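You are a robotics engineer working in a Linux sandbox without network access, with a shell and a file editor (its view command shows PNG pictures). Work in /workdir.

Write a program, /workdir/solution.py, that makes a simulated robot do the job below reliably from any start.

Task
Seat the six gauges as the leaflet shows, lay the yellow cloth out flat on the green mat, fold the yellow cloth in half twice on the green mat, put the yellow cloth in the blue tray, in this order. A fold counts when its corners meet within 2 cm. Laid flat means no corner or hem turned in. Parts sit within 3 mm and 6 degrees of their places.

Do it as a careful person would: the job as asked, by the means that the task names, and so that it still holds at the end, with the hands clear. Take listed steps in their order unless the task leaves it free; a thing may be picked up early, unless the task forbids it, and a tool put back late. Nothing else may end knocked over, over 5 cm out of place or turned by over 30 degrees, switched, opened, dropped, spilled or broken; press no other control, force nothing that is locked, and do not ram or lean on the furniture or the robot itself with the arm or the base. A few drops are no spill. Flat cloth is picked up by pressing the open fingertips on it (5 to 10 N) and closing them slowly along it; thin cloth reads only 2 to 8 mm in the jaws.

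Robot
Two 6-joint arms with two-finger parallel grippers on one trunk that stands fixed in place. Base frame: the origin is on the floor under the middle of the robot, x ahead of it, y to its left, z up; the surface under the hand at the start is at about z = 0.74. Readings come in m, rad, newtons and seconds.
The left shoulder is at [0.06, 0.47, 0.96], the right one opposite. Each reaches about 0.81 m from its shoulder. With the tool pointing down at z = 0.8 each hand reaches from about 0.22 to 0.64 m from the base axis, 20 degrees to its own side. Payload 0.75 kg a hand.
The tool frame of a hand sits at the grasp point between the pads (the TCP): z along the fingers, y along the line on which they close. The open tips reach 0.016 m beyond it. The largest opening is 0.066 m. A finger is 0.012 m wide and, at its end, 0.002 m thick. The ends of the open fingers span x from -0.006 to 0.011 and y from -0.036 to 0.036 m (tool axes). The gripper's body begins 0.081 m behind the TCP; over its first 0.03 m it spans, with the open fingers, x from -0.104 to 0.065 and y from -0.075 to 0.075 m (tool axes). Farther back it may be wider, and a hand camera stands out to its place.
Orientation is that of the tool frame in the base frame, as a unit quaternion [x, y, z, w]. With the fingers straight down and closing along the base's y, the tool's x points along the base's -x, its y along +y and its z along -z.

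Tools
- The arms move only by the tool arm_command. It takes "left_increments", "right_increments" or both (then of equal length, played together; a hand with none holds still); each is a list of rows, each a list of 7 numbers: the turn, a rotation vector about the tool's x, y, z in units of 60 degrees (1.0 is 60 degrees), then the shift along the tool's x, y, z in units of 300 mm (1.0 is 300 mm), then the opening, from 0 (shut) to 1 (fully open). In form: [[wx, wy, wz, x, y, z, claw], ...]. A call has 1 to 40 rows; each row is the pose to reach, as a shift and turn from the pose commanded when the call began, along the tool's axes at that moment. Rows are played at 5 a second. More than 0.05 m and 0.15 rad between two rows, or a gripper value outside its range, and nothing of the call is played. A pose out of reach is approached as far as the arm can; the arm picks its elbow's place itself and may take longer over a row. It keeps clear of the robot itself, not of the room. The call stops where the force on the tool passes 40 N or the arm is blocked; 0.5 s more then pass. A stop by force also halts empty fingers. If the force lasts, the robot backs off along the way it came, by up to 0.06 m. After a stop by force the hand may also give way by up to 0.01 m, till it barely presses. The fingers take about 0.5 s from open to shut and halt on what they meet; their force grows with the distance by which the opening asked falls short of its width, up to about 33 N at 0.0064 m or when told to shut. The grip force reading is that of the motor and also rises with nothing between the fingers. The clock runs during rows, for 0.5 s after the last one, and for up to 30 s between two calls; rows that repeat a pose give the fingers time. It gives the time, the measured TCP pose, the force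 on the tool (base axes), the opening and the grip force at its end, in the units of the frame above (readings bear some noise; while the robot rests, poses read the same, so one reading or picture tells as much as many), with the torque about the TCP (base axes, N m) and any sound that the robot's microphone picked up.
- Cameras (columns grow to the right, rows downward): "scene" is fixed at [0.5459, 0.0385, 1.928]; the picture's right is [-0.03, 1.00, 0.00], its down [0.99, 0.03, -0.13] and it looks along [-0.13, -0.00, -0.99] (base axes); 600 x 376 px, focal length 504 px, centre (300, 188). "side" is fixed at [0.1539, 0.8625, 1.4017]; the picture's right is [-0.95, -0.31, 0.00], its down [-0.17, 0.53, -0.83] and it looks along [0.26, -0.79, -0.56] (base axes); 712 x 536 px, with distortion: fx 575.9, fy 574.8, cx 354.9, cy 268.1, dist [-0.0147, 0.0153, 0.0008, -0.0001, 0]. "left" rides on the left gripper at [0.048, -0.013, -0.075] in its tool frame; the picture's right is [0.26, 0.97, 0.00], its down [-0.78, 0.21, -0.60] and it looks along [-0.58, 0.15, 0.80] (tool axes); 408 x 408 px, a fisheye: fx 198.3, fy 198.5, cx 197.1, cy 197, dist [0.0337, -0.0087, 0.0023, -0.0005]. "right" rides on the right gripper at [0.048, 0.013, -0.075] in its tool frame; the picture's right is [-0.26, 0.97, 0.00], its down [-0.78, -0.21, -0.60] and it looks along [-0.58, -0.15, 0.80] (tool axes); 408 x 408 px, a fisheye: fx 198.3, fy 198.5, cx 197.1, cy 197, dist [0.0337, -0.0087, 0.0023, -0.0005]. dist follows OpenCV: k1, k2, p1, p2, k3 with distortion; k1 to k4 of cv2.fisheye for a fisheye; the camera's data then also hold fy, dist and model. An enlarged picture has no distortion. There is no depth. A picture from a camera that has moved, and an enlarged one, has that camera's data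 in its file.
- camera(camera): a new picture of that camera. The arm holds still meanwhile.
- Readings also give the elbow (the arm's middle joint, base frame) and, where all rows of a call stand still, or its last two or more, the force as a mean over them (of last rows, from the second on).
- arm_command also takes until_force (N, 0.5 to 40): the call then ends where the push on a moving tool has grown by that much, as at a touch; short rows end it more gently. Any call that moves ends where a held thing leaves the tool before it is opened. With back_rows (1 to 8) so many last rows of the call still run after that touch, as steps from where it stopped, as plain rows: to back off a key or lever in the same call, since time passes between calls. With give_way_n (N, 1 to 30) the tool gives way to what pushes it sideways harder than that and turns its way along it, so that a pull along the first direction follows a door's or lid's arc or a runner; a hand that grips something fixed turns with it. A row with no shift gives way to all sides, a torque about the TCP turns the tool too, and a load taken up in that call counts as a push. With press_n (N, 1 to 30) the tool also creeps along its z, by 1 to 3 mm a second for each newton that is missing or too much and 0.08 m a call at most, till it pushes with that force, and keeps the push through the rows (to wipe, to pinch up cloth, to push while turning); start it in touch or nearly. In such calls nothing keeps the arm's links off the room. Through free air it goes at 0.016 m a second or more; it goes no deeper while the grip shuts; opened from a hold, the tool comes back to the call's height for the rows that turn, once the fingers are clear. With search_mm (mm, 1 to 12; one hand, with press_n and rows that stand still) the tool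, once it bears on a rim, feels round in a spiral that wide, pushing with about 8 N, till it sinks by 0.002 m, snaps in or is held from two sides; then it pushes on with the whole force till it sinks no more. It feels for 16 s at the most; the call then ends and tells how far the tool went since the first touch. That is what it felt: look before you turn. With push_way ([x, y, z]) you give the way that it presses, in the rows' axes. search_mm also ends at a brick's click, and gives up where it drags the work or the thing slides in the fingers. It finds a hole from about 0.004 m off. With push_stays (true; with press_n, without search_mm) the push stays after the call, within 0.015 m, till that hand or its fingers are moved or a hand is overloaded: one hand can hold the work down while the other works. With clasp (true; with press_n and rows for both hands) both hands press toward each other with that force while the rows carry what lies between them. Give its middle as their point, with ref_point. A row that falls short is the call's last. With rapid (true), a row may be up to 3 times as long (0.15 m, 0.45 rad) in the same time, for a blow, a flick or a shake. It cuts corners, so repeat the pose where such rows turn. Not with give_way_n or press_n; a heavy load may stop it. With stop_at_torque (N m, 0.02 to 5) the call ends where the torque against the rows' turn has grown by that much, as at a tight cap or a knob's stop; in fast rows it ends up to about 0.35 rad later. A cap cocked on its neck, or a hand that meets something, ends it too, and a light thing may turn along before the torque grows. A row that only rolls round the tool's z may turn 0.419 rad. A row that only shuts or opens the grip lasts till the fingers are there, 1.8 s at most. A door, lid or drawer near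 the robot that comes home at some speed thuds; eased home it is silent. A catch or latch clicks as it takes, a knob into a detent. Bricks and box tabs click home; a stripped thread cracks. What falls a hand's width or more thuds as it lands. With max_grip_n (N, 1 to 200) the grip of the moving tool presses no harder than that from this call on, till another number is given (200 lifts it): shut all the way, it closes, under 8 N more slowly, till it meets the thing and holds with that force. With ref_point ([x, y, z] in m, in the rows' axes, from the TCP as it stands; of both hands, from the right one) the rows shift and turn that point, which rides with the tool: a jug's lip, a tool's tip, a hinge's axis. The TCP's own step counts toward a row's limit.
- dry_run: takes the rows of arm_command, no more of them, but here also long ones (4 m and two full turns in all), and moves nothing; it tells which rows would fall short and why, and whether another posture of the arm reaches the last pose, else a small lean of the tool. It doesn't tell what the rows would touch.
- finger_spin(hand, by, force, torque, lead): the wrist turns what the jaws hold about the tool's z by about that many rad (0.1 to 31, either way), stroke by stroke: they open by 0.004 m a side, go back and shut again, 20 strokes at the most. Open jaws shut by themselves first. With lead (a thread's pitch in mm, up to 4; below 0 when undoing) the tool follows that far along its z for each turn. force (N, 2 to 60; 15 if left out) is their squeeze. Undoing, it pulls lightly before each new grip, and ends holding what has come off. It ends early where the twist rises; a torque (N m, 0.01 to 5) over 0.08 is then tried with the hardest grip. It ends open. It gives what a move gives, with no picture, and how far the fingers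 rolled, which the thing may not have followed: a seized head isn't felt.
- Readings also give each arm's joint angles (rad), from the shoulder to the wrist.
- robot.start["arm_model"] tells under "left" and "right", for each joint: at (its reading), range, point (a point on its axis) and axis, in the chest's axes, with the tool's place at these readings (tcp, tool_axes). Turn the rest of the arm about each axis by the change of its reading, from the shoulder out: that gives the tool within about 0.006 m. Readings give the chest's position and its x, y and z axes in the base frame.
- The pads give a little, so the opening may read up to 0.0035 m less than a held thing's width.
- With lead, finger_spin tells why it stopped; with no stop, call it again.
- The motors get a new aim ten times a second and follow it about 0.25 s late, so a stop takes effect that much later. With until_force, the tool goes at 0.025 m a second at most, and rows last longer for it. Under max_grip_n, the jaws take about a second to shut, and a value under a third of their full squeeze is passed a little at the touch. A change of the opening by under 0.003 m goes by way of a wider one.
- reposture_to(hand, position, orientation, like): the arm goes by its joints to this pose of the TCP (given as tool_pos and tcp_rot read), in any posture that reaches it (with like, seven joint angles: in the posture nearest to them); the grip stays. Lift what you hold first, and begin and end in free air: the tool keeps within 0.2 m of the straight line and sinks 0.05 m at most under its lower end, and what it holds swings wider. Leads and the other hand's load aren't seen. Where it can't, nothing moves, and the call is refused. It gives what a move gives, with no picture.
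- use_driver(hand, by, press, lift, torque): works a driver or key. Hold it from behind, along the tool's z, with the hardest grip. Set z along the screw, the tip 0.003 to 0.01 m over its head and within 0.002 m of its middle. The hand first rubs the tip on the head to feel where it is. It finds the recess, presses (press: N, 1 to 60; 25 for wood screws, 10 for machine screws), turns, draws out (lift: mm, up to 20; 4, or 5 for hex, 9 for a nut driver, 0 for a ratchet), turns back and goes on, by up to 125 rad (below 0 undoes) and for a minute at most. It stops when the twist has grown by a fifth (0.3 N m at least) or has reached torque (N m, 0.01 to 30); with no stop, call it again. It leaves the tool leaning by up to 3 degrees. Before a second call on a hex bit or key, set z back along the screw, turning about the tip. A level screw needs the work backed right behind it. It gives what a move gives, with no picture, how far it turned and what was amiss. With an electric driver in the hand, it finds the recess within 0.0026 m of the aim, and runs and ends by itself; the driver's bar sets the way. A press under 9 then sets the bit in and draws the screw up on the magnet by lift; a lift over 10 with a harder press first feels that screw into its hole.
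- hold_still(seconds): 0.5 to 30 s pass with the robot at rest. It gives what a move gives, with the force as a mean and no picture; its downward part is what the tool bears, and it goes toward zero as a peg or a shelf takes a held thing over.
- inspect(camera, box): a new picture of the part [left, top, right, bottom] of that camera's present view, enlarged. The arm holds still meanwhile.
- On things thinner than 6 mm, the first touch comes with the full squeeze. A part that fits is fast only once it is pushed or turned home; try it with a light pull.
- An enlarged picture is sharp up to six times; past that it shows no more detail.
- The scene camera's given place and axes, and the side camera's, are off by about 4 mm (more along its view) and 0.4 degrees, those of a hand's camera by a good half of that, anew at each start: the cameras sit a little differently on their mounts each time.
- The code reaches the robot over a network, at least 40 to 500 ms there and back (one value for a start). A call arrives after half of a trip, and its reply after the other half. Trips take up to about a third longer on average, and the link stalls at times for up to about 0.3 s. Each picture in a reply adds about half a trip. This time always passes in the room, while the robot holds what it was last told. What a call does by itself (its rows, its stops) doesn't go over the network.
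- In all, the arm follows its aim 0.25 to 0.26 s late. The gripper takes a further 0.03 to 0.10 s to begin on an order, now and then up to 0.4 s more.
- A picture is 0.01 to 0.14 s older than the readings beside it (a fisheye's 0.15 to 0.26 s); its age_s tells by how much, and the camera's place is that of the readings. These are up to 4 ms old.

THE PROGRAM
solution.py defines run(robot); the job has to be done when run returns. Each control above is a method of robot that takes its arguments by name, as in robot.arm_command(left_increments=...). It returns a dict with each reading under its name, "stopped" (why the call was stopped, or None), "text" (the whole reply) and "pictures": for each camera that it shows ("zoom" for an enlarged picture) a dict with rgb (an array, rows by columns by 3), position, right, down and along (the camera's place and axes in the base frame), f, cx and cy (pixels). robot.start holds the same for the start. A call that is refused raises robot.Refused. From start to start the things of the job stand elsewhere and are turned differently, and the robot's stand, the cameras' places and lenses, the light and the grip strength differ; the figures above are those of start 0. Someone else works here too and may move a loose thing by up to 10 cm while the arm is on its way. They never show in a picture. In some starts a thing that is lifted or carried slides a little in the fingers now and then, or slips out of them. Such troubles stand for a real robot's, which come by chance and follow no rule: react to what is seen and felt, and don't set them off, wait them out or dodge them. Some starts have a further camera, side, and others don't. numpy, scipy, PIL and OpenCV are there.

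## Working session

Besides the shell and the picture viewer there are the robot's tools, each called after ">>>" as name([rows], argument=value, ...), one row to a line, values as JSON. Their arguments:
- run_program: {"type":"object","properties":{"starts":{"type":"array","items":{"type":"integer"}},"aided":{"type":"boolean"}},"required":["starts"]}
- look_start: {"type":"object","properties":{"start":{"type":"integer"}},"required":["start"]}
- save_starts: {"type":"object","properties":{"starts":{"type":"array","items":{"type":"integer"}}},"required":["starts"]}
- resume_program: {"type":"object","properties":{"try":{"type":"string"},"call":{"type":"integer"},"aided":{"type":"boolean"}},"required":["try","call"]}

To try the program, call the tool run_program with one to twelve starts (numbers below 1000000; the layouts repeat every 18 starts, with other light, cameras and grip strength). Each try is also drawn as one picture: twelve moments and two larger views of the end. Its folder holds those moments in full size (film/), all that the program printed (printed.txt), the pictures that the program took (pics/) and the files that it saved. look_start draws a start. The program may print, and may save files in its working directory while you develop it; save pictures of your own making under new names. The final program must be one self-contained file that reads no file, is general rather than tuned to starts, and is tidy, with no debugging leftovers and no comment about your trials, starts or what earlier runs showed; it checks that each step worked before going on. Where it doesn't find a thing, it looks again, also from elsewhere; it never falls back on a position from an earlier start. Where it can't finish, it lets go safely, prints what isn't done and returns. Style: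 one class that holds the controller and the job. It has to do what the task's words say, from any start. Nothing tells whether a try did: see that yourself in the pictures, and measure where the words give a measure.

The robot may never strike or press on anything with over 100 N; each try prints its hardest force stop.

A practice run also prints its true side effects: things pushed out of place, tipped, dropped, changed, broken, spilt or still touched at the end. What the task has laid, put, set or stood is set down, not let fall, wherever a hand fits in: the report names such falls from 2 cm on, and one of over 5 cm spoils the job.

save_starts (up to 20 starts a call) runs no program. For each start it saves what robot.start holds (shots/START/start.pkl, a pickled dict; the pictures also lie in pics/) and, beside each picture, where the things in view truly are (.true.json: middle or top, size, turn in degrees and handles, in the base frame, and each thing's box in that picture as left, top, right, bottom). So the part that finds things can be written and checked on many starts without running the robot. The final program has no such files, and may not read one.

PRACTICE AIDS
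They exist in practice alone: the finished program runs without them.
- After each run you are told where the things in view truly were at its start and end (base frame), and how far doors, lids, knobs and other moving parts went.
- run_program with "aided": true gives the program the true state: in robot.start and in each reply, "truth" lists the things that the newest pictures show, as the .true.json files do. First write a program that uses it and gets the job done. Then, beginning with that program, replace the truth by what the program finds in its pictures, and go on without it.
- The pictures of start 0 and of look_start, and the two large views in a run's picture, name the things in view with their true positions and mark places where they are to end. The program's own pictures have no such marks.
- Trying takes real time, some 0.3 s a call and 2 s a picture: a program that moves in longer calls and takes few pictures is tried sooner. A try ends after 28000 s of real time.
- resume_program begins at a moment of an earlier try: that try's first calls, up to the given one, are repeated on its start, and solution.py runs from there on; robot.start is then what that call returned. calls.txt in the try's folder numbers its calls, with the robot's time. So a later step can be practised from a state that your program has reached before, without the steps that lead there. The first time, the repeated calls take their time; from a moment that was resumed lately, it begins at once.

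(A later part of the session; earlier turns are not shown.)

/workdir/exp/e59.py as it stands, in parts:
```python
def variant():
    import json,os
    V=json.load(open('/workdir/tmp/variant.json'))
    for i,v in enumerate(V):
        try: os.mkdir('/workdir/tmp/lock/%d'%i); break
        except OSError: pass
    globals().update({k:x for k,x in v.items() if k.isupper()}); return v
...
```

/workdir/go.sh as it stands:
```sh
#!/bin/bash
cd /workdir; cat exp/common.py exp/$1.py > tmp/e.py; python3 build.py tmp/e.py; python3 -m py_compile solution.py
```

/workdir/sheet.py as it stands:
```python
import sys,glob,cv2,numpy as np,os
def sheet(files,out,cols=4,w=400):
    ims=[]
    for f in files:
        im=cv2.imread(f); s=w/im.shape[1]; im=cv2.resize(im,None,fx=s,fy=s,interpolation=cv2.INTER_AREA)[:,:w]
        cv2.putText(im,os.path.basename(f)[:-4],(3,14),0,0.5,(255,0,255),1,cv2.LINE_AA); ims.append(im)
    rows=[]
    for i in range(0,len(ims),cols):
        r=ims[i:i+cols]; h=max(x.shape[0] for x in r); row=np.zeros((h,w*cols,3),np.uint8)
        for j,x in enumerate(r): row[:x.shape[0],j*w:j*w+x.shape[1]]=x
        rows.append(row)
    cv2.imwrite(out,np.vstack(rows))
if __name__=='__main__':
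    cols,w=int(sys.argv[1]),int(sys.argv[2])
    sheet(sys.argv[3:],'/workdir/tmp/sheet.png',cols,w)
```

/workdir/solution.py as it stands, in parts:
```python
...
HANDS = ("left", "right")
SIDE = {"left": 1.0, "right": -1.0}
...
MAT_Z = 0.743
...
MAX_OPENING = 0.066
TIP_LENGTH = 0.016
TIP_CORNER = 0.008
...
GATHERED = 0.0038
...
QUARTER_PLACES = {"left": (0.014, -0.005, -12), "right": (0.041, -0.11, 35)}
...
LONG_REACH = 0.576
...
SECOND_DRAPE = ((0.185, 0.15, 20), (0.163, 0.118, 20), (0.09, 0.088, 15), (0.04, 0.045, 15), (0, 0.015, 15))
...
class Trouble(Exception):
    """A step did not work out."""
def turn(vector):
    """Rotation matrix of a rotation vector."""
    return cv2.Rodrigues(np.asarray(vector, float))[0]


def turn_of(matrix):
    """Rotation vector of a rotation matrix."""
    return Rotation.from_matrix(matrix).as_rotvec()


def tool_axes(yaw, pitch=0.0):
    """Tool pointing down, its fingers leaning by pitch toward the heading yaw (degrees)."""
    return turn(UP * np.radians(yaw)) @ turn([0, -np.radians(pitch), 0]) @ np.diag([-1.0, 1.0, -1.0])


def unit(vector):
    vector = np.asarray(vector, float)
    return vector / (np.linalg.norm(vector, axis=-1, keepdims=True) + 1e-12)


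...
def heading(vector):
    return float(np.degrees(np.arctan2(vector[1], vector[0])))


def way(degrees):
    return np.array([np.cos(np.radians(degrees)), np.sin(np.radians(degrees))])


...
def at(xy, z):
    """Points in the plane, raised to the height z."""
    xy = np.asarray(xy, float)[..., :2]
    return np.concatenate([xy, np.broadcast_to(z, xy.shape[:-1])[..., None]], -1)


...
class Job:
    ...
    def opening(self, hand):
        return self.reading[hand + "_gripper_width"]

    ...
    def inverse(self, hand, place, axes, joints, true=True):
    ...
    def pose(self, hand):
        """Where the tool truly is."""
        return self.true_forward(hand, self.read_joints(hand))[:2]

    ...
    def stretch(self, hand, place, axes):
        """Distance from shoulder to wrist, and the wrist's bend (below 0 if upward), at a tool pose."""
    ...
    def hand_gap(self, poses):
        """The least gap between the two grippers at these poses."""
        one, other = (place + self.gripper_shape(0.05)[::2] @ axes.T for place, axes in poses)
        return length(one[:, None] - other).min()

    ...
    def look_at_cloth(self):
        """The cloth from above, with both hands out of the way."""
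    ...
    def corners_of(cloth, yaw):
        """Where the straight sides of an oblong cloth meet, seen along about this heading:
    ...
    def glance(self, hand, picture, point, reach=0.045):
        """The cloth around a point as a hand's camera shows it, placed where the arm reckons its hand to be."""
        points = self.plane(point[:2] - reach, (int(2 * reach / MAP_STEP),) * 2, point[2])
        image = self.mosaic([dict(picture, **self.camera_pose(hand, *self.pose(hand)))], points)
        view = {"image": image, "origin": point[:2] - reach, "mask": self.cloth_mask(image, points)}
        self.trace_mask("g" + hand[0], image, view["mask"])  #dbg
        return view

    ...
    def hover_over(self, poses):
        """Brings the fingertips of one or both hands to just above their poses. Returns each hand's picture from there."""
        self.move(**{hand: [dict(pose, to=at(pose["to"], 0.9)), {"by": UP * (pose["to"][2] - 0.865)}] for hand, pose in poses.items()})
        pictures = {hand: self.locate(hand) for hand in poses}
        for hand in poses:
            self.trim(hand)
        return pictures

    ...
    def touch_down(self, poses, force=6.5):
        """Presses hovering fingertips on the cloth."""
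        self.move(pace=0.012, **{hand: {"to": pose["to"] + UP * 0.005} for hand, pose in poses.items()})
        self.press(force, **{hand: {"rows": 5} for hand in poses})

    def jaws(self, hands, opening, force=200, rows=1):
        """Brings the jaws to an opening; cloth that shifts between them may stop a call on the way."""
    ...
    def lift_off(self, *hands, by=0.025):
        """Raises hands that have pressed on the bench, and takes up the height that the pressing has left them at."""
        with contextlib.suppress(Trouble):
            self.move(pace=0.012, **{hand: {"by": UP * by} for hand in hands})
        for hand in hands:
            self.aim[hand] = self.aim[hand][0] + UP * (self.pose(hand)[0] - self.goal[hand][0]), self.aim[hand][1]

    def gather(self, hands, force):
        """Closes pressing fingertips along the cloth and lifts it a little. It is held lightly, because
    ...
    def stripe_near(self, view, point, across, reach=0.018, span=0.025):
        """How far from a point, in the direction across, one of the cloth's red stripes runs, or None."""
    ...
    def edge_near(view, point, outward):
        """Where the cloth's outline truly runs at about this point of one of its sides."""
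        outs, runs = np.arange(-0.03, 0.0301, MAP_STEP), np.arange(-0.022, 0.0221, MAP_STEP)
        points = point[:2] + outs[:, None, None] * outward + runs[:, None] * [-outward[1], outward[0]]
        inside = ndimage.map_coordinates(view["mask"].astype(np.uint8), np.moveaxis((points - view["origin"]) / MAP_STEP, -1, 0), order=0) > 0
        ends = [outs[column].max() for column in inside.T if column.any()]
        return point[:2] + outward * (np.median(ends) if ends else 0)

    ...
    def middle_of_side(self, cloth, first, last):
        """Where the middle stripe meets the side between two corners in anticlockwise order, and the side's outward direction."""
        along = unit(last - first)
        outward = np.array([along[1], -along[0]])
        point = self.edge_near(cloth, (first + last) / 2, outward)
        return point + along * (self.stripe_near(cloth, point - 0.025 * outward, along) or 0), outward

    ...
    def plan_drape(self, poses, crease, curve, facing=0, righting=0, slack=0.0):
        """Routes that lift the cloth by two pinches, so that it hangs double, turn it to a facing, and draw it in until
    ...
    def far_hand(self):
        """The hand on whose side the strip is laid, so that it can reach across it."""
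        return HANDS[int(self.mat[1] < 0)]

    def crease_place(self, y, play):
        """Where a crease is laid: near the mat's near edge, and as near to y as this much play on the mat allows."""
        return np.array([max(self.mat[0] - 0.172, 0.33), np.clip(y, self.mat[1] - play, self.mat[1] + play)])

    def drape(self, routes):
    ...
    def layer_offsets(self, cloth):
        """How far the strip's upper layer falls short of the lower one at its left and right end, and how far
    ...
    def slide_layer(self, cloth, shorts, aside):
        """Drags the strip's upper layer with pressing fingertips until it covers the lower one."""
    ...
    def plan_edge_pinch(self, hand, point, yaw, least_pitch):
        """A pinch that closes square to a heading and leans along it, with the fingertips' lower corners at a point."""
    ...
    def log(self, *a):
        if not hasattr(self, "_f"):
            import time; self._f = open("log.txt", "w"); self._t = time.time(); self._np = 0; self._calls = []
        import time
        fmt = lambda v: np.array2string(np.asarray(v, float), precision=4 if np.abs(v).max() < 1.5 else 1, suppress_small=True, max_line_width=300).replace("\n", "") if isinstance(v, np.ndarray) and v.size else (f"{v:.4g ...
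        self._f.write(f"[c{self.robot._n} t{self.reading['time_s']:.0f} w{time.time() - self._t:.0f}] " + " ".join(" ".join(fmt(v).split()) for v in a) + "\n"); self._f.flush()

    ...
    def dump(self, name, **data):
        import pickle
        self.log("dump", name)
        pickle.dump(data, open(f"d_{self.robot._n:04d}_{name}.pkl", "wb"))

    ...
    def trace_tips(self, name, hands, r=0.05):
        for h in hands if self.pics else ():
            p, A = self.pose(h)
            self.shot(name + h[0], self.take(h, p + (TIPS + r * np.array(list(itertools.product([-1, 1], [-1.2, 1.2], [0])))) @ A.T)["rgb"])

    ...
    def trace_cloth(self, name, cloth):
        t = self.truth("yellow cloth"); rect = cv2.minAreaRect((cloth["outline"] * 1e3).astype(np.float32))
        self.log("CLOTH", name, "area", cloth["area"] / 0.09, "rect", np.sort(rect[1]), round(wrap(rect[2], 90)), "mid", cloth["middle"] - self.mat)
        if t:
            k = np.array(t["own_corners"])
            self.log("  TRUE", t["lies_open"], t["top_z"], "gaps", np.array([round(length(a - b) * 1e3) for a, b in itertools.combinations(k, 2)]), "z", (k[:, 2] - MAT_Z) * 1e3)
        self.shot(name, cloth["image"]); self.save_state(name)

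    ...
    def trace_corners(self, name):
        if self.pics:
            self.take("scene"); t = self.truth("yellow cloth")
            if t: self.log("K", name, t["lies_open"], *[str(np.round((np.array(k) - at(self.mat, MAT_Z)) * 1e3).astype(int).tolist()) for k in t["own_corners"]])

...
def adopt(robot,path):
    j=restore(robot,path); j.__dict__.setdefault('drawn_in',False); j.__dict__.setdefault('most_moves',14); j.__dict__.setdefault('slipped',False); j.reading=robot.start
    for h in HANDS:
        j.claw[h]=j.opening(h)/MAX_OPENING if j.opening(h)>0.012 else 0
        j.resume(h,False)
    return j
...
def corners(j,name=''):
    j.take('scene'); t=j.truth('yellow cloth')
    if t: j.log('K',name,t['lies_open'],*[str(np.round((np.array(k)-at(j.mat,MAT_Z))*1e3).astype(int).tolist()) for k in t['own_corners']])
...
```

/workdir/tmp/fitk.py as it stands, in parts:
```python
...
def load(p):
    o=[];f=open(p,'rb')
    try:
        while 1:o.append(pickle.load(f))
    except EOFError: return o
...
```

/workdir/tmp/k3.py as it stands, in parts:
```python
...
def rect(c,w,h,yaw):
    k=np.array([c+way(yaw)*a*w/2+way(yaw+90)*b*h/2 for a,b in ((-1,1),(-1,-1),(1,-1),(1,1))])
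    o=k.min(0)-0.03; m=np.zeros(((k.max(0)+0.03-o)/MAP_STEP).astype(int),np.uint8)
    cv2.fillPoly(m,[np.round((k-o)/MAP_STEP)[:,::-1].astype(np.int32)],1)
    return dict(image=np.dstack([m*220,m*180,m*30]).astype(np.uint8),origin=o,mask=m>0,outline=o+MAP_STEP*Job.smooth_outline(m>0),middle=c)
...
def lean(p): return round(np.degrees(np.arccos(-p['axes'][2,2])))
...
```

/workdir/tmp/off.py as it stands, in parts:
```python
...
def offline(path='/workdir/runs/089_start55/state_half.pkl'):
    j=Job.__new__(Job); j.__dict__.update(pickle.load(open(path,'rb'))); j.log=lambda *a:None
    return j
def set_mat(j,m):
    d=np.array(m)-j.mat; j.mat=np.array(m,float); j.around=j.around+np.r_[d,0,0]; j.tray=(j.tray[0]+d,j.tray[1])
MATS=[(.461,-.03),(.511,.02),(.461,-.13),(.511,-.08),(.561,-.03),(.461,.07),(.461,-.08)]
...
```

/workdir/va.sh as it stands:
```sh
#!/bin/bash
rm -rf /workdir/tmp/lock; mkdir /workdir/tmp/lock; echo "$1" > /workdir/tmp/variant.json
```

View /workdir/tmp/sheet.png

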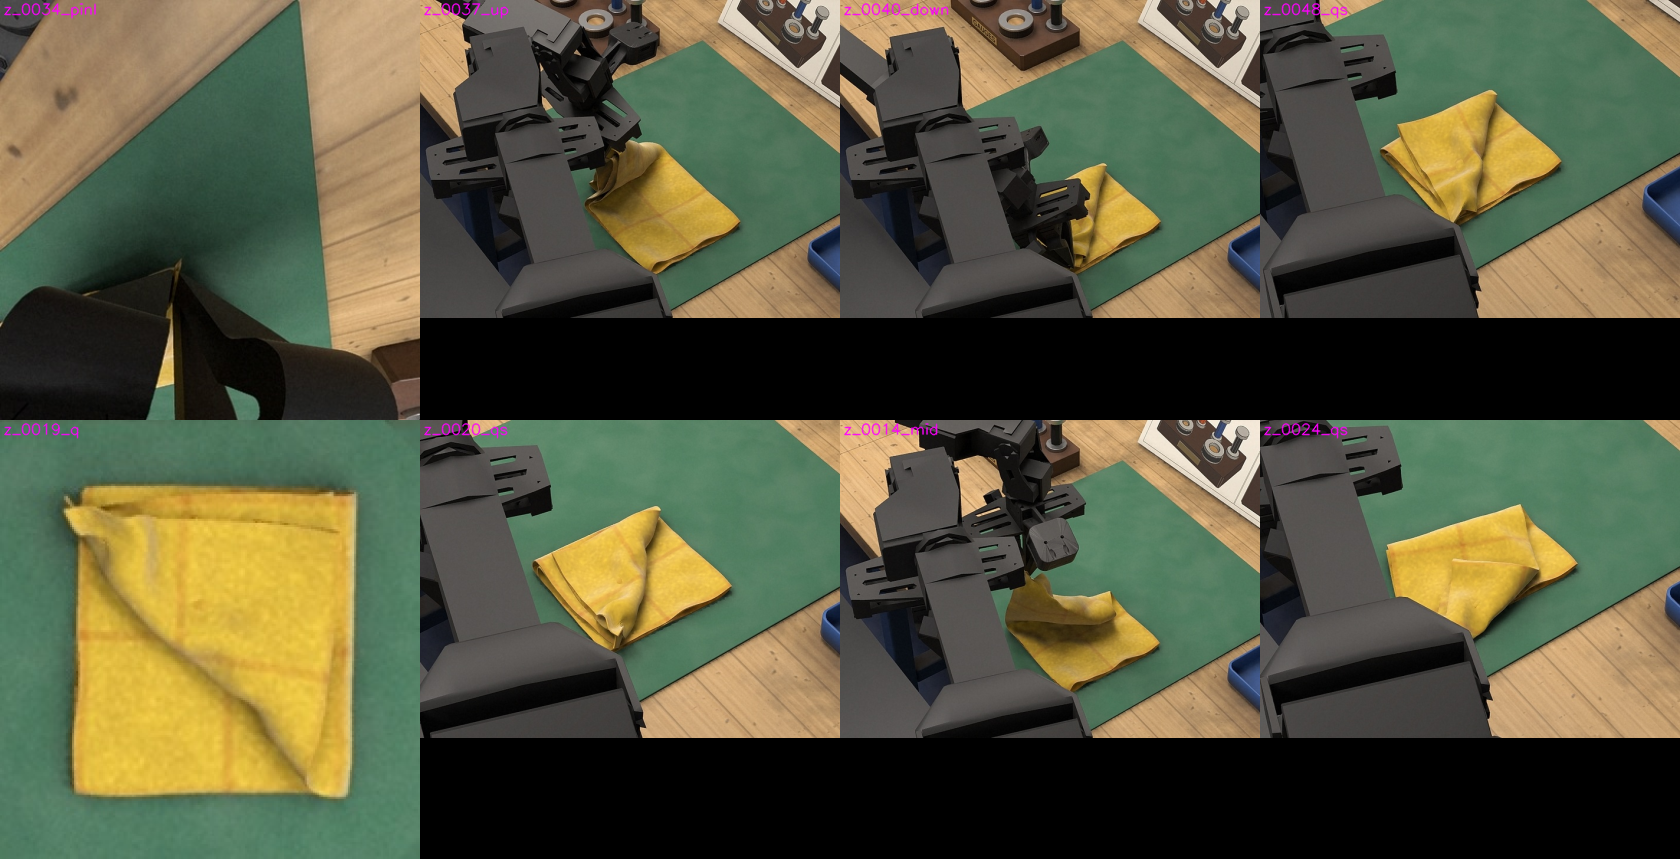

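```bash
cd /workdir; for d in runs/134_*; do echo "$d: $(grep -B4 FOLD1 $d/log.txt | grep -E 'CLOTH|TRUE' | sed -E 's/.*CLOTH (n[0-9]+f0) area ([0-9.]+).*/\1 \2/; s/.*TRUE.* z /z/' | tr '\n' ' ') | $(grep -E 'hem depth|GAP ' $d/log.txt | grep -v TRUEGAP | sed -E 's/\[[^]]*\] //' | tr '\n' ';')"; done; grep -A40 "FOLD1" runs/134_start81/log.txt | grep -v " mv \|stripe\|dump\|STATE" | cut -c1-200 | head -30; grep -E "OFFSETS|PINCH" runs/134_start{73,75,77,80}/log.txt | awk -F: '/OFFSETS/{p=2} p>0{print; if(/PINCH/)p--}' | cut -c6-140
```

```text
runs/134_start72: n324f0 0.951 z[1. 2. 6. 1.] n593f0 0.9709 z[1. 1. 1. 1.]  | GAP 0.02803 44 20;GAP 0.02803 44 20;GAP 0.02805 44 20;hem depth 8;GAP 0.02618 44 20;hem depth 5;
runs/134_start73: n428f0 0.9586 z[ 6. 15. 2. 1.]  | GAP 0.02651 20 44;hem depth 5;
runs/134_start74: n700f0 0.9308 z[1. 1. 3. 5.]  | GAP 0.02622 44 20;hem depth 8;
runs/134_start75: n278f0 0.9722 z[1. 1. 5. 6.]  | GAP 0.02686 44 20;hem depth 5;
runs/134_start76:  | 
runs/134_start77: n241f0 0.96 z[2. 7. 2. 6.] n434f0 0.9557 z[ 1. 5. 2. 17.]  | GAP 0.02663 20 44;hem depth 4;GAP 0.02835 20 44;hem depth 5;
runs/134_start78: n323f0 0.957 z[1. 6. 1. 9.] n555f0 0.959 z[1. 1. 9. 3.] n735f0 0.9557 z[1. 1. 7. 4.]  | GAP 0.02974 44 20;hem depth 4;GAP 0.02907 44 20;GAP 0.02913 44 20;GAP 0.02913 44 20;GAP 0.02902 44 20;GAP 0.029 44 20;hem depth 11;
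runs/134_start79: n262f0 0.9659 z[4. 1. 1. 1.] n410f0 0.9688 z[2. 9. 1. 1.] n529f0 0.984 z[1. 3. 8. 1.] n787f0 0.9705 z[ 1. 8. 1. 10.]  | GAP 0.02727 44 20;GAP 0.02726 44 20;GAP 0.02726 44 20;GAP 0.02726 44 20;GAP 0.02726 44 20;GAP 0.0334 48 20;GAP 0.03341 48 20;hem depth 5;GAP 0.02196 44 20;GAP 0.02203 44 20;hem depth 4;GAP 0.02215 44 20;
runs/134_start80: n314f0 0.962 z[ 1. 12. 1. 1.]  | GAP 0.02898 44 20;hem depth 6;
runs/134_start81: n287f0 0.985 z[1. 8. 1. 1.]  | GAP 0.03021 44 20;hem depth 6;
runs/134_start82: n691f0 0.9277 z[ 9. 1. 10. 1.]  | GAP 0.02659 44 20;GAP 0.02661 44 20;GAP 0.0266 44 20;GAP 0.02665 44 20;GAP 0.0266 44 20;
runs/134_start83: n352f0 0.9535 z[ 1. 1. 3. 14.] n627f0 0.9373 z[ 7. 15. 6. 1.]  | GAP 0.02873 44 20;GAP 0.02874 44 20;hem depth 6;GAP 0.03015 44 20;hem depth 4;
[c287 t587 w838] FOLD1
[c287 t587 w838] BIAS [[-2. -2.] [ 2. 2.]] [-2.5 2.5]
[c289 t593 w841] locate left 0.43 [-0.9124 -0.4384 -0.1395] [ 0.0945 -0.1509 -0.0144]
[c290 t593 w842] locate right 0.47 [-0.0278 0.7399 0.8467] [-0.1008 -0.0806 0.0444]
[c290 t593 w842] recentre left [ 1.5 -0. ]
[c290 t593 w842] recentre right [3.5 0.1]
[c298 t608 w863] PINCH l2.9mm/4N r2.9mm/2N
[c301 t608 w866] K pinched 0.88 [132, -145, 1] [-122, -142, 8] [-126, 152, 1] [130, 147, 1]
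[c303 t613 w875] K hanging 0.1 [44, -179, 14] [29, -173, 11] [36, 116, 17] [54, 105, 20]
[c310 t628 w896] tray [ 0.5916 -0.3684] 0 (0.19999998807907104, 0.19999998807907104)
[c311 t628 w897] CLOTH n311f1 area 0.5028 rect [154.7 301.9] 1 mid [-0.0695 -0.0388]
[c311 t628 w897] TRUE 0.5 0.755 gaps [ 4. 298. 291. 295. 288. 7.] z [3. 1. 2. 3.]
[c311 t628 w897] STRIP? 0.5028 [298.9 150.6 299.1 148.6] [0.1 1.3 5. 4.6]
134_start73/log.txt:[c452 t872 w1276] OFFSETS [-3. -5. -6. -1.] [-4.7 -2.7] -2.6
134_start73/log.txt:[c462 t889 w1296] OFFSETS [6. 1. 4. 2.] [5.1 1.5] -2.6
134_start73/log.txt:[c472 t906 w1313] OFFSETS [11. 5. 10. 7.] [9.7 6.9] 9.021e-14
134_start73/log.txt:[c481 t921 w1334] PINCH l1.8mm/10N
134_start73/log.txt:[c486 t928 w1351] PINCH r2.2mm/11N
134_start75/log.txt:[c302 t554 w817] OFFSETS [-4. -1. 0. -1.] [-3.5 0.5] -5.2
134_start75/log.txt:[c312 t569 w835] OFFSETS [3. 6. 5. 4.] [4.1 4.9] 9.021e-14
134_start75/log.txt:[c321 t585 w861] PINCH r2.4mm/13N
134_start75/log.txt:[c326 t592 w879] PINCH l2.1mm/10N
134_start77/log.txt:[c265 t516 w759] OFFSETS [-1. -1. -1. -1.] [-1. -1.] 2.6
134_start77/log.txt:[c275 t534 w778] OFFSETS [8. 8. 7. 7.] [8.3 6.7] 5.2
134_start77/log.txt:[c285 t556 w814] PINCH l2.4mm/12N
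134_start77/log.txt:[c290 t569 w838] PINCH r8.6mm/23N
134_start77/log.txt:[c458 t902 w1329] OFFSETS [-1. 0. 0. 0.] [-0.85 0.35] 9.021e-14
134_start77/log.txt:[c468 t919 w1349] OFFSETS [7. 7. 6. 7.] [7. 6.6] 9.021e-14
134_start77/log.txt:[c477 t936 w1367] PINCH l2.6mm/11N
134_start77/log.txt:[c482 t945 w1382] PINCH r2.2mm/11N
134_start80/log.txt:[c338 t621 w866] OFFSETS [ 0. -1. 0. 0.] [-0.45 -0.05] 9.021e-14
134_start80/log.txt:[c348 t637 w887] OFFSETS [-1. 4. 7. 9.] [-1.8 11.4] 2.6
134_start80/log.txt:[c358 t653 w906] OFFSETS [4. 7. 5. 4.] [5.4 4.6] 5.2
134_start80/log.txt:[c368 t670 w936] PINCH r1.9mm/11N
134_start80/log.txt:[c373 t678 w960] PINCH l3.1mm/12N
```

```bash
cd /workdir; sed -n '/^def trial/,/^def [a-su-z]/p' runs/093_start55/solution.py | head -30; sed -n '/^def fold_mid2/,/^def run/p' runs/112_start55/solution.py | head -40; grep -E " K |PINCH|open|TRIAL" runs/{093,111,112}_start55/log.txt | grep -v " mv " | cut -c1-170; for d in runs/134_*; do echo -n "${d: -2}:"; ls $d | grep -E "state_n[0-9]+f1" | sed 's/state_n//; s/f1.pkl//' | sort -n | head -1; done | tr '\n' ' '; python3 sheet.py 4 400 $(ls runs/093_start55/z_*_{endprer,endr,ends,b}.jpg runs/112_start55/z_*_{pinl,up,q}.jpg)
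```

```text
def trial(j,name,hand,point,across,shift=0.0,press=6.5,opening=0.05,up=0.04,gathered=0.006,roll=0,roll2=None):
    pose=j.plan_pinch(hand,point,across,across)[1]
    if not pose: j.log(name,'no reach'); return
    pose['claw']=opening/MAX_OPENING
    ax=at(way(across+90),0); tip=pose['to']+pose['axes']@TIPS; A0=pose['axes']
    A=turn(-ax*np.radians(roll))@A0
    pose.update(j.tips_to(tip+UP*opening/2*np.sin(np.radians(roll)),A)); j.log('pitch',np.degrees(np.arccos(-A0[2,2])),'closing',A[:,1])
    A2=turn(-ax*np.radians(roll if roll2 is None else roll2))@A0
    j.touch_down({hand:pose})
    if press!=6.5:
        j.move(rest=0,options={'press_n':press,'push_way':(-UP@j.goal[hand][1]).tolist()},**{hand:{'rows':5}})
    j.trace_tips(name+'pre',[hand])
    try: j.move(rest=2,options={'max_grip_n':200},**{hand:{'claw':gathered/MAX_OPENING,'rows':6,'axes':A2,'by':at(shift*way(across),0)+(A-A2)@TIPS-UP*opening/2*np.sin(np.radians(roll))}})
    except Trouble as t: j.log('stopped',t); j.jaws([hand],gathered,rows=2)
    j.jaws([hand],0,LIGHT_GRIP); j.lift_off(hand,by=up)
    j.log('TRIAL',name,f"{j.opening(hand)*1e3:.1f}mm/{j.reading[hand+'_finger_force']:.0f}N"); corners(j,name)
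    j.trace_tips(name,[hand]); j.trace_side(name+'s',at(point,0.76),0.08)
    j.move(pace=0.015,**{hand:{'by':-UP*(up-0.01)}}); j.let_go(hand)
def run(robot):
def fold_mid2(j,n_in=0.002,n_pitch=26,n_open=0.036,a_open=0.032,a_in=0.018,a_shift=1.0,a_side=0.004,stop=False):
    cloth=j.look_at_cloth(); k=j.corners_of(cloth,0); yaw=heading(k[0]-k[1])-90; u=way(yaw); v=way(yaw+90)
    N,A=edge_at(cloth,(k[0]+k[1])/2,yaw+180),edge_at(cloth,(k[2]+k[3])/2,yaw)
    j.log('N',N,(N-(k[0]+k[1])/2)@u*1e3,'A',A,length(A-N))
    n=j.tips_to(at(N+(n_in+0.009*np.cos(np.radians(n_pitch)))*u,MAT_Z),tool_axes(yaw,n_pitch),claw=n_open/MAX_OPENING,inward=0.003*u)
    a=j.plan_pinch('right',A-a_in*u+a_side*v,yaw,yaw+180)[1]; close=unit(a['axes'][:,1]*np.sign(a['axes'][:2,1]@u)); pitch=np.degrees(np.arccos(-a['axes'][2,2]))
    j.log('apitch',pitch,heading(close))
    poses={'left':n,'right':a}; hold=j.hold_of(poses); crease=np.array([max(j.mat[0]-0.02,0.49),-0.03])
    def step(middle,height,yaw,tilt):
        axes={'left':j.hold_of(poses,n_pitch-4,tilt).axes['left'],'right':j.hold_of(poses,10,pitch+tilt*(pitch+25)/30).axes['right']}
        return j.abreast(hold._replace(span=hold.span-0.002,axes=axes),[(middle,MAT_Z+height,yaw)])
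    start=crease-[DRAPE_CURVE[0][0],0]
    steps=[step(hold.middle,0.16,hold.yaw,0)]+[step(hold.middle+p*(start-hold.middle),0.165,hold.yaw*(1-p),0) for p in (0.33,0.66)]
    steps+=[j.first_feasible(lambda tilt: step(crease-[back,0],height,0,tilt), range(most,21,5)) for back,height,most in DRAPE_CURVE]
    R={h:[s[h][0] for s in steps] for h in HANDS}; j.pics=True
    if stop: return R
    corners(j,'before')
    j.pinch({'left':n},LIGHT_GRIP); corners(j,'N'); j.move(pace=0.012,left={'by':-UP*0.017})
    j.touch_down({'right':dict(a,to=a['to']+close*a_open/2*a_shift,claw=a_open/MAX_OPENING)}); j.trace_tips('pre',['right'])
    with contextlib.suppress(Trouble): j.move(rest=2,options={'max_grip_n':200},right={'claw':GATHERED/MAX_OPENING,'rows':8,'by':-close*(a_open-GATHERED)/2*a_shift})
    j.jaws(['right'],0,LIGHT_GRIP); j.lift_off('right'); j.log('A',j.opening('right')*1e3); corners(j,'A'); j.trace_tips('pin',['right'])
    j.move(pace=0.02,rest=3,**{h:R[h][:1] for h in HANDS}); corners(j,'up'); j.trace_side('up',at((A+N)/2,0.83),0.14)
    j.move(pace=0.02,rest=3,**{h:R[h][1:4] for h in HANDS}); corners(j,'turned')
    j.move(pace=0.02,**{h:R[h][4:] for h in HANDS}); j.log('open',j.opening('left'),j.opening('right'))
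    j.let_go(*HANDS)
    c=look(j,'q',0.11); corners(j,'q'); j.log(*j.measure(c,0)); j.save_state('quarter')
def run(robot):
runs/093_start55/log.txt:[c12 t591 w24] TRIAL straddle 2.6mm/3N
runs/093_start55/log.txt:[c13 t591 w24] K straddle 0.47 [145, -54, 19] [136, -59, 13] [-48, 148, 53] [-48, 140, 54]
runs/093_start55/log.txt:[c30 t618 w59] TRIAL end 3.0mm/4N
runs/093_start55/log.txt:[c31 t618 w60] K end 0.44 [115, -27, 65] [109, -39, 58] [-47, 152, 17] [-45, 146, 21]
runs/111_start55/log.txt:[c10 t586 w20] PINCH r0.0mm/13N
runs/111_start55/log.txt:[c20 t599 w44] PINCH r2.6mm/3N
runs/111_start55/log.txt:[c32 t616 w93] PINCH l2.6mm/3N
runs/111_start55/log.txt:[c35 t619 w104] K up 0.17 [-148, -12, 37] [-129, -30, 49] [-104, 38, 26] [-112, -8, 30]
runs/111_start55/log.txt:[c39 t625 w116] K turned 0.13 [-194, 9, 38] [-209, -35, 49] [-159, -29, 6] [-201, -7, 22]
runs/111_start55/log.txt:[c41 t629 w125] open 0.0026 0.0023
runs/112_start55/log.txt:[c11 t552 w19] PINCH l0.0mm/13N r1.7mm/22N
runs/112_start55/log.txt:[c20 t566 w43] PINCH l3.0mm/3N
runs/112_start55/log.txt:[c32 t584 w74] K half 0.53 [-158, -186, 1] [-157, -172, 3] [-133, 123, 1] [-165, 110, 1]
runs/112_start55/log.txt:[c35 t584 w76] K before 0.53 [-158, -186, 1] [-157, -172, 3] [-133, 123, 1] [-165, 110, 1]
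runs/112_start55/log.txt:[c43 t600 w96] PINCH l0.0mm/15N
runs/112_start55/log.txt:[c56 t618 w128] PINCH l5.9mm/4N
runs/112_start55/log.txt:[c58 t618 w130] K N 0.48 [-163, -179, 1] [-160, -163, 3] [-161, 93, 1] [-182, 74, 1]
runs/112_start55/log.txt:[c68 t634 w165] K A 0.46 [-160, -179, 1] [-148, -163, 3] [-159, 91, 1] [-183, 71, 1]
runs/112_start55/log.txt:[c71 t638 w175] K up 0.12 [-167, -26, 8] [-150, -41, 27] [-150, 3, 29] [-164, -32, 36]
runs/112_start55/log.txt:[c74 t642 w189] K turned 0.11 [-177, 13, 4] [-197, -9, 20] [-163, -5, 19] [-189, 11, 28]
runs/112_start55/log.txt:[c75 t646 w201] open 0.0053 0.002
runs/112_start55/log.txt:[c84 t657 w214] K q 0.26 [-165, 2, 1] [-152, 5, 10] [-141, 0, 1] [-133, 14, 2]
72:348 73:452 74:724 75:302 76:77:265 78:347 79:285 80:338 81:311 82:715 83:376 
```

View /workdir/tmp/sheet.png

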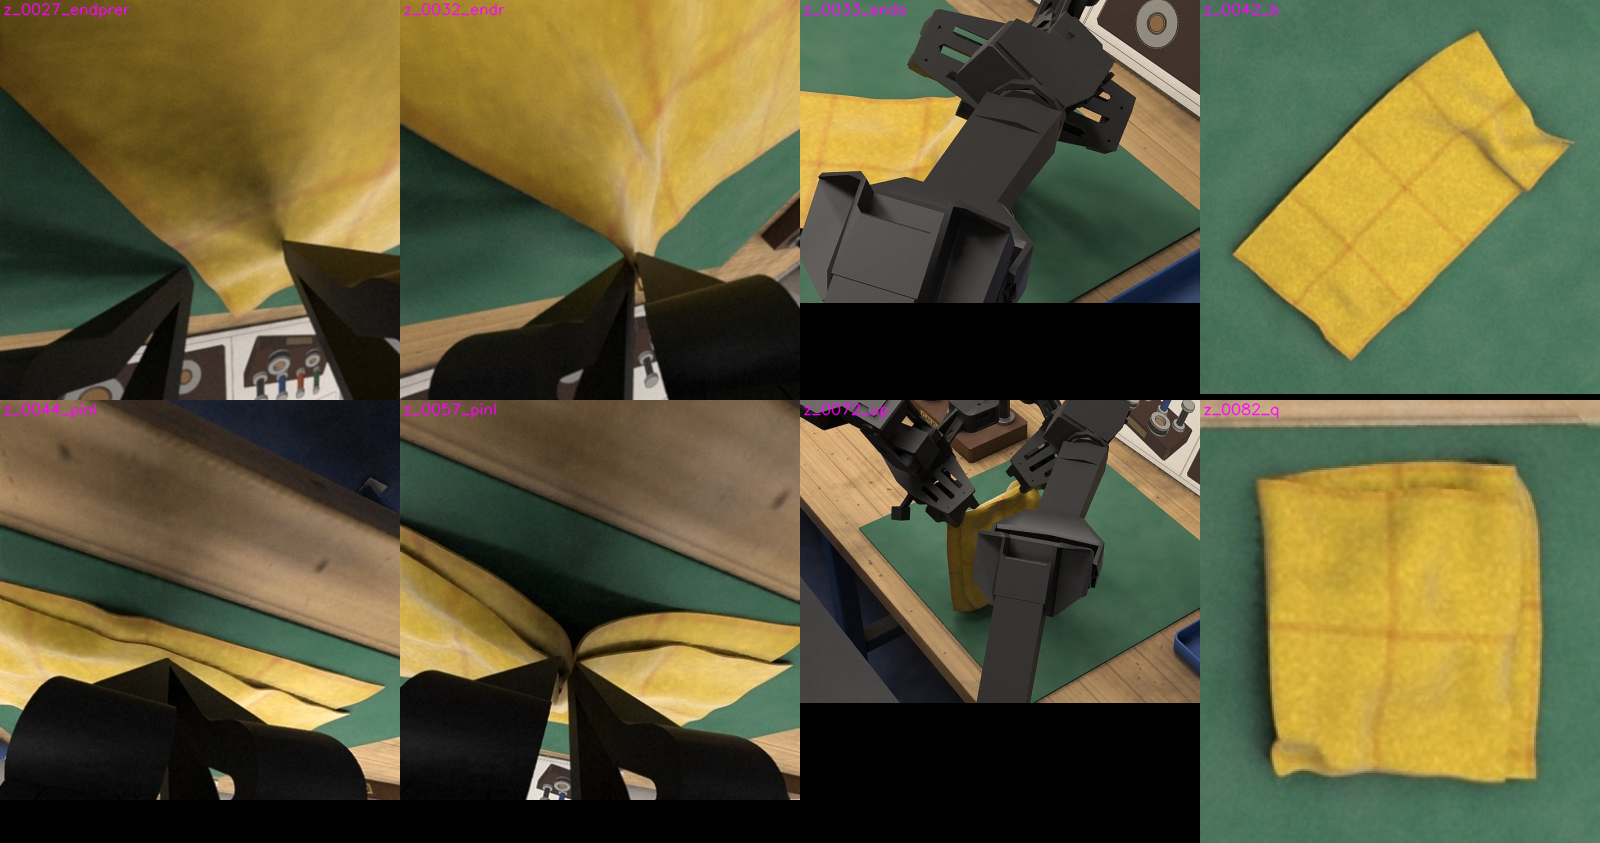

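```bash
cd /workdir; cat tmp/k5.py | head -40; cat tmp/off.py; sed -n '/def restore/,/^def /p' build.py; sed -n '/class Spy/,/^def /p' build.py | head -30; cat src/p3_room.py
```

```text
import sys; sys.path.insert(0,'/workdir/tmp')
from k3 import *
def rolls(j,h,route):
    q=j.joints[h]; out=[]
    for a,b in zip(route[:1]+route,route):
        for t in np.linspace(0,1,5):
            for _ in range(2): q=j.inverse(h,a['to']+t*(b['to']-a['to']),a['axes']@turn(t*turn_of(a['axes'].T@b['axes'])),q)
        out.append(q)
    out=np.array(out); return np.round([out[:,5].min(),out[:,5].max(),abs(out[:,3]).max()],1).tolist()
for m in MATS+[(.511,-.03)]:
    j=offline('/workdir/runs/115_start55/state_half0.pkl'); set_mat(j,m); L=[]; j.log=lambda *a: a[0] in('STRADDLE','LEANS') and L.append([round(x) if np.isscalar(x) else x for x in a[1:]])
    for n in 'touch_down gather check_hold let_go trace_side trace_corners lift_off'.split(): setattr(j,n,lambda *a,**k:None)
    R=[]; j.move=lambda **k:R.extend(k['right']); j.hover_over=lambda p:R.extend(p.values())
    try:
        far=j.far_hand()
        c=rect(j.crease_place(0.08*SIDE[far],0.038)+[0.075-0.015,0],.15,.3,0)
        poses,r,yaw=j.plan_second_fold(c,0.003); L.append([round(1e3*j.hand_gap([(p["to"],p["axes"]) for p in pr])) for pr in [list(poses.values())]+list(zip(*r.values()))]); L.append(lean(poses[far])); L.append([[lean(p) for p in r[h]] for h in HANDS]); L.append([rolls(j,h,[poses[h]]+r[h]) for h in HANDS])
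        ahead,y,f=QUARTER_PLACES[far]
        q=rect(j.crease_place(y,0.1)+[ahead,0]+0.07*way(f)-0.01*SIDE[far]*way(f+90),.152,.155,f)
        L.append('on mat %.0f'%(1e3*(np.array([.19,.2])-np.abs(q['outline']-j.mat[:2])).min()))
        j.pat(far,*j.quarter_corners(q)[0]); R.clear()
        j.put_away(q); L.append(rolls(j,'right',R))
    except Trouble as t: L.append(str(t))
    print(m,*L)
import sys,pickle,types,numpy as np
sys.path.insert(0,'/workdir')
import solution as S
from solution import *
def offline(path='/workdir/runs/089_start55/state_half.pkl'):
    j=Job.__new__(Job); j.__dict__.update(pickle.load(open(path,'rb'))); j.log=lambda *a:None
    return j
def set_mat(j,m):
    d=np.array(m)-j.mat; j.mat=np.array(m,float); j.around=j.around+np.r_[d,0,0]; j.tray=(j.tray[0]+d,j.tray[1])
MATS=[(.461,-.03),(.511,.02),(.461,-.13),(.511,-.08),(.561,-.03),(.461,.07),(.461,-.08)]
import glob,cv2
from PIL import Image
def show(ims,cols=6,path='/workdir/tmp/sheet.png'):
    w=max(i.shape[1] for i in ims); rows=[]
    for k in range(0,len(ims),cols):
        r=ims[k:k+cols]; R=np.zeros((max(i.shape[0] for i in r),w*cols,3),np.uint8)
        for n,i in enumerate(r): R[:i.shape[0],n*w:n*w+i.shape[1]]=i[...,:3]
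        rows.append(R)
    Image.fromarray(np.vstack(rows)).save(path)
def restore(robot,path):
    import pickle
    j=Job.__new__(Job); j.__dict__.update(pickle.load(open(path,'rb'))); j.robot=Spy(robot)
    j.seated=[BYNAME[g[0]] for g in getattr(j,'seated',[])]
    for k in ('places',): setattr(j,k,{BYNAME[g[0]]:v for g,v in getattr(j,k,{}).items()})
    j.__dict__.setdefault('offset',{h:np.zeros(3) for h in HANDS})
    return j
BYNAME={g.name:g for g in GAUGES}
import copyreg; copyreg.pickle(Gauge,lambda g:(tuple,(tuple(g),)))
cv2.setNumThreads(1)
'''
    open('dev.py','w').write(src)
    open('solution.py','w').write(src+(open(arg).read() if arg else 'def run(robot):\n    Job(Spy(robot)).run()\n'))
class Spy:
    def __init__(s,r): s.r=r; s.start=r.start; s.Refused=r.Refused; s._n=0; s._last=r.start
    def __getattr__(s,k):
        def f(**kw):
            s._n+=1; o=getattr(s.r,k)(**kw)
            if 'truth' in o: s._last=o
            return o
        return f
def restore(robot,path):
    # ---------------------------------------------------------------- keeping clear

    @staticmethod
    def gripper_shape(opening):
        """Points on the gripper's outside, in tool axes."""
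        def block(x, y, z, counts):
            return list(itertools.product(*(np.linspace(*span, count) for span, count in zip((x, y, z), counts))))

        points = (block((-0.035, 0.035), (-0.075, 0.075), (-0.072, -0.105), (5, 9, 2))
                  + block((0.03, 0.062), (-0.025, 0.025), (-0.066, -0.09), (3, 4, 2))
                  + block((-0.11, -0.03), (-0.025, 0.025), (-0.095, -0.14), (5, 3, 2))
                  + block((-0.035, 0.035), (-0.035, 0.035), (-0.12, -0.22), (3, 3, 4)))
        for z in np.linspace(TIP_LENGTH, -0.065, 9):
            flare = min(1.0, (TIP_LENGTH - z) / 0.061)
            for side in (-1, 1):
                points += block((-0.005 - 0.018 * flare, 0.009 + 0.018 * flare),
                                (side * opening / 2, side * (opening / 2 + 0.003 + 0.027 * flare)), (z, z), (4, 3, 1))
        return np.array(points)

    def clearance(self, place, axes, opening, posts):
        """The least gap between the gripper and upright posts, each given as (x, y, radius, top)."""
        points, posts = place + self.gripper_shape(opening) @ axes.T, np.reshape(posts, (-1, 4))
        posts = posts[length(posts[:, :2] - place[:2]) < 0.25]
        points = points[points[:, 2] < posts[:, 3].max(initial=0) + 0.03]
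        beside = length(points[:, None, :2] - posts[:, :2]) - posts[:, 2]
        above = points[:, 2:] - posts[:, 3]
        return np.where((beside > 0) & (above > 0), np.hypot(beside, above), np.maximum(beside, above)).min(initial=0.03)

    def hand_gap(self, poses):
        """The least gap between the two grippers at these poses."""
        one, other = (place + self.gripper_shape(0.05)[::2] @ axes.T for place, axes in poses)
        return length(one[:, None] - other).min()

    @staticmethod
    def tips_to(point, axes, **more):
        """A waypoint that brings the fingertips, rather than the grasp point, to a point."""
        return {"to": np.asarray(point) - axes @ TIPS, "axes": axes, **more}

    def tips(self, hand):
        place, axes = self.goal[hand]
        return place + axes @ TIPS

    def reach_over(self, hand, place, axes, claw):
        """Brings a hand down to a pose from above."""
        now, now_axes = self.goal[hand]
        route = [{"to": at(now, max(now[2], 0.88)), "claw": claw}] if now[2] < 0.88 and length((place - now)[:2]) > 0.05 else []
        if length((place - now)[:2]) > 0.05:
            route.append({"to": at(place, max(place[2], 0.89)), "axes": axes, "claw": claw})
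        self.move(**{hand: route + [{"to": place, "axes": axes, "claw": claw}]})
```

```bash
cd /workdir; cat > exp/f2.py <<'EOF'
class F2(Job):
    V={}
    def work_on_strip(self, cloth):
        V=self.V; self.touch_ups += 1
        shorts, aside = self.layer_offsets(cloth)
        self.step=V.get('step',0.0)
        if self.step: misfit=max(abs(shorts.mean()-self.step)/0.003,np.ptp(shorts)/0.008,abs(aside)/0.007)
        else: misfit = max(np.abs(shorts).max() / 0.006, abs(aside) / 0.008)
        if misfit < 0.8 + 0.2 * self.touch_ups:
            self.trace_corners('strip')
            self.fold_again(cloth, shorts.mean()); self.folds, self.touch_ups = 2, 0
        else: self.slide_layer(cloth, shorts+0.002-self.step, aside)
    def plan_clamp(self,hand,hem,yaw):
        V=self.V; w=V.get('w',0.03); roll=V.get('roll',7)
        for aside,pitch in itertools.product((0,10,20),range(14,44,2)):
            axes=turn(at(way(yaw+90),0)*np.radians(roll))@tool_axes(yaw-(90-aside)*SIDE[hand],pitch)
            out=axes[:,1]*np.sign(axes[:2,1]@way(yaw))
            place=at(hem+V.get('out',0.004)*way(yaw)-V.get('back',0.002)*way(yaw-90*SIDE[hand]),MAT_Z)-out*w/2-axes@[TIP_CORNER,0,TIP_LENGTH]
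            if self.stretch(hand,place,axes)[0]<LONG_REACH:
                self.log('CLAMP',aside,pitch)
                return {"to":place,"axes":axes,"claw":w/MAX_OPENING}, -at(unit(out[:2]),0)*(w-GATHERED)/2*V.get('share',1)
        raise Trouble('clamp out of reach')
    def plan_second_fold(self, cloth, short):
        V=self.V; corners, far = self.corners_of(cloth, 0), self.far_hand(); near=HANDS[far=='left']
        (crease, inward), (hem, outward) = self.middle_of_side(cloth, *corners[:2]), self.middle_of_side(cloth, *corners[2:])
        yaw = heading(outward - inward); shift=np.zeros(3)
        poses={h:None for h in HANDS}
        poses[near]=self.plan_edge_pinch(near, crease - V.get('cd',0.016) * inward, yaw, 44)
        if V.get('step'): poses[far]=self.plan_edge_pinch(far, hem - V.get('hd',0.005) * outward, yaw, V.get('fp',14))
        else: poses[far],shift=self.plan_clamp(far,hem,yaw)
        self.log("GAP", self.hand_gap([(pose["to"], pose["axes"]) for pose in poses.values()]), *[round(np.degrees(np.arccos(-pose["axes"][2, 2]))) for pose in poses.values()])
        ahead, y, facing = QUARTER_PLACES[far]
        shut=dict(poses); shut[far]=dict(poses[far],to=poses[far]['to']+shift)
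        return poses, self.plan_drape(shut, self.crease_place(y, 0.1) + [ahead, 0], SECOND_DRAPE, facing, 10 * SIDE[far], V.get('slack',0)), yaw, shift
    def fold_again(self, cloth, short):
        V=self.V; poses, routes, yaw, shift = self.plan_second_fold(cloth, short)
        far, near = sorted(HANDS, key=lambda hand: hand != self.far_hand())
        for hand, picture in self.hover_over(poses).items():
            place, axes = poses[hand]["to"], poses[hand]["axes"]
            point, across = at(place + axes @ [TIP_CORNER, 0, TIP_LENGTH], MAT_Z + 0.003), way(yaw+90)
            view = self.glance(hand, picture, point)
            back=V.get('back',0.002)*SIDE[hand]*(hand==far and not V.get('step'))
            move = across * ((self.stripe_near(view, point-at(back*across,0), across, 0.012) or 0) - self.stripe_bias[1]+V.get('bias',0)*SIDE[far])
            self.log("recentre", hand, move * 1e3, (self.edge_near(view, point, way(yaw)*(1 if hand==far else -1)) - point[:2]) @ way(yaw) * 1e3)
            poses[hand]["to"] = place + at(move, 0)
        self.touch_down(poses)
        if not V.get('step'):
            self.trace_tips('cl',[far])
            with contextlib.suppress(Trouble): self.move(rest=2,options={'max_grip_n':200},**{far:{'claw':V.get('gathered',0.006)/MAX_OPENING,'rows':8,'by':shift}})
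            self.jaws([far],0,V.get('grip',10)); self.lift_off(far)
            self.log("PINCH", f"{self.opening(far) * 1e3:.1f}"); self.trace_tips('pin',[far])
        else: self.gather([far], 10)
        self.gather([near], 10)
        self.drape(routes)
EOF
cat > exp/e64.py <<'EOF'
def pick_state(robot,pattern):
    import glob,pickle,json,os
    table=json.load(open('/workdir/tmp/times.json'))
    path=min(table,key=lambda p:abs(table[p]-robot.start['time_s']))
    V=json.load(open('/workdir/tmp/variant.json')); key=path.split('start')[1][:2]
    V=V.get(key,V.get('all'))
    for i,v in enumerate(V):
        try: os.mkdir('/workdir/tmp/lock/%s_%d'%(key,i)); break
        except OSError: pass
    globals().update({k:x for k,x in v.items() if k.isupper()})
    return path,v
def run(robot):
    path,v=pick_state(robot,'')
    j=adopt(robot,path); j.__class__=F2; j.V=v; j.pics=True; j.log('VARIANT',path[-30:],v); j.touch_ups=0
    for _ in range(6):
        c=j.look_at_cloth(); j.trace_cloth(f"n{j.robot._n}f{j.folds}",c)
        if j.folds==2: corners(j,'quarter'); break
        j.work_on_strip(c)
EOF
cat > tmp/times.py <<'EOF'
import pickle,json,sys
sys.path.insert(0,'/workdir')
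P=['/workdir/runs/134_start%d/state_n%df1.pkl'%p for p in ((72,348),(73,452),(75,302),(77,265),(78,347),(79,285),(80,338),(81,311),(83,376))]
T={p:pickle.load(open(p,'rb'))['reading']['time_s'] for p in P}; print(T.values()); json.dump(T,open('/workdir/tmp/times.json','w'))
EOF
python3 tmp/times.py; cat exp/f2.py exp/e64.py > exp/e65.py; ./go.sh e65
cat > tmp/k6.py <<'EOF'
import sys; sys.path.insert(0,'/workdir/tmp')
from k3 import *
from solution import F2
def rolls(j,h,route):
    q=j.joints[h]; out=[]
    for a,b in zip(route[:1]+route,route):
        for t in np.linspace(0,1,5):
            for _ in range(2): q=j.inverse(h,a['to']+t*(b['to']-a['to']),a['axes']@turn(t*turn_of(a['axes'].T@b['axes'])),q)
        out.append(q)
    out=np.array(out); return np.round([out[:,5].min(),out[:,5].max(),abs(out[:,3]).max()],1).tolist()
for V in eval(sys.argv[1]):
  for m in MATS+[(.511,-.03)]:
    j=offline('/workdir/runs/115_start55/state_half0.pkl'); j.__class__=F2; j.V=V; set_mat(j,m); L=[]; j.log=lambda *a: a[0] in('CLAMP',) and L.append(a[1:])
    try:
        far=j.far_hand()
        c=rect(j.crease_place(0.08*SIDE[far],0.038)+[0.075-0.015,0],.15,.3,0)
        poses,r,yaw,s=j.plan_second_fold(c,0.003); L.append([round(1e3*j.hand_gap([(p["to"],p["axes"]) for p in pr])) for pr in [list(poses.values())]+list(zip(*r.values()))]); L.append([[lean(p) for p in r[h]] for h in HANDS]); L.append([rolls(j,h,[poses[h]]+r[h]) for h in HANDS])
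    except Trouble as t: L.append(str(t))
    print(m,*L)
EOF
python3 tmp/k6.py '[{}]'
```

```text
dict_values([601.3, 872.4, 553.5, 515.8, 603.9, 494.1, 620.7, 628.4, 544.6])
(0.461, -0.03) (0, 14) [77, 62, 59, 54, 50, 50, 50, 50, 53] [[43, 41, 39, 38, 38, 36, 36, 36], [17, 24, 31, 38, 38, 33, 32, 25]] [[0.1, 1.9, 0.8], [-0.9, -0.2, 0.8]]
(0.511, 0.02) (0, 14) [77, 60, 59, 54, 50, 50, 45, 46, 44] [[19, 26, 31, 38, 38, 33, 29, 25], [43, 41, 39, 38, 38, 33, 31, 30]] [[-0.9, 0.9, 0.4], [-1.3, 1.9, 0.9]]
(0.461, -0.13) (0, 14) [76, 61, 58, 53, 49, 49, 49, 49, 52] [[43, 40, 38, 37, 37, 35, 35, 35], [17, 23, 31, 38, 38, 33, 32, 25]] [[-0.1, 1.8, 0.8], [-1.0, -0.2, 0.8]]
(0.511, -0.08) (0, 14) [77, 62, 59, 54, 50, 50, 50, 50, 52] [[43, 41, 39, 38, 38, 36, 36, 36], [17, 25, 31, 38, 38, 33, 32, 26]] [[0.0, 1.8, 0.8], [-1.0, -0.2, 0.8]]
(0.561, -0.03) (0, 24) [75, 55, 57, 53, 49, 49, 49, 50, 51] [[44, 41, 39, 38, 38, 36, 36, 36], [30, 37, 43, 47, 47, 42, 35, 29]] [[-0.1, 1.7, 0.8], [-1.1, -0.3, 0.9]]
(0.461, 0.07) (0, 14) [77, 62, 59, 54, 50, 50, 44, 47, 46] [[17, 23, 31, 38, 38, 33, 30, 26], [43, 41, 39, 38, 38, 32, 31, 31]] [[-1.0, 0.9, 0.5], [-1.3, 1.8, 0.9]]
(0.461, -0.08) (0, 14) [77, 62, 59, 54, 50, 50, 50, 50, 53] [[43, 41, 39, 38, 38, 36, 36, 36], [17, 23, 31, 38, 38, 33, 32, 25]] [[0.1, 1.8, 0.8], [-1.0, -0.2, 0.8]]
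(0.511, -0.03) (0, 14) [77, 62, 59, 54, 50, 50, 50, 50, 52] [[43, 41, 39, 38, 38, 36, 36, 36], [18, 25, 32, 38, 38, 33, 32, 26]] [[0.0, 1.8, 0.8], [-0.9, -0.2, 0.8]]
```

```bash
cd /workdir; for d in runs/12[0-9]_* runs/13[0-35-6]_*; do echo "$d $(stat -c '%w' $d/log.txt | cut -c12-19) $(stat -c '%y' $d/log.txt | cut -c12-19) $(grep -c VARIANT $d/log.txt)"; done
```

```text
runs/120_start55 09:25:07 09:27:07 0
runs/121_start55 09:31:50 09:32:35 0
runs/122_start55 09:36:27 09:38:52 0
runs/123_start55 09:43:14 09:44:08 0
runs/124_start55 09:49:41 09:51:16 0
runs/125_start55 09:54:34 09:55:55 0
runs/126_start55 09:57:58 10:01:34 0
runs/127_start55 10:06:08 10:07:27 0
runs/128_start55 10:09:28 10:11:01 0
runs/129_start55 10:12:54 10:14:52 0
runs/130_start55 10:16:46 10:19:04 0
runs/131_start55 10:20:42 10:22:13 0
runs/132_start55 10:23:53 10:25:43 0
runs/133_start57 10:45:45 10:50:06 0
runs/135_start57 11:38:34 11:40:57 1
runs/136_start57 11:42:54 11:43:18 0
```

```bash
cd /workdir; ./va.sh '{"all":[{}]}'
```

```text
(no output)
```

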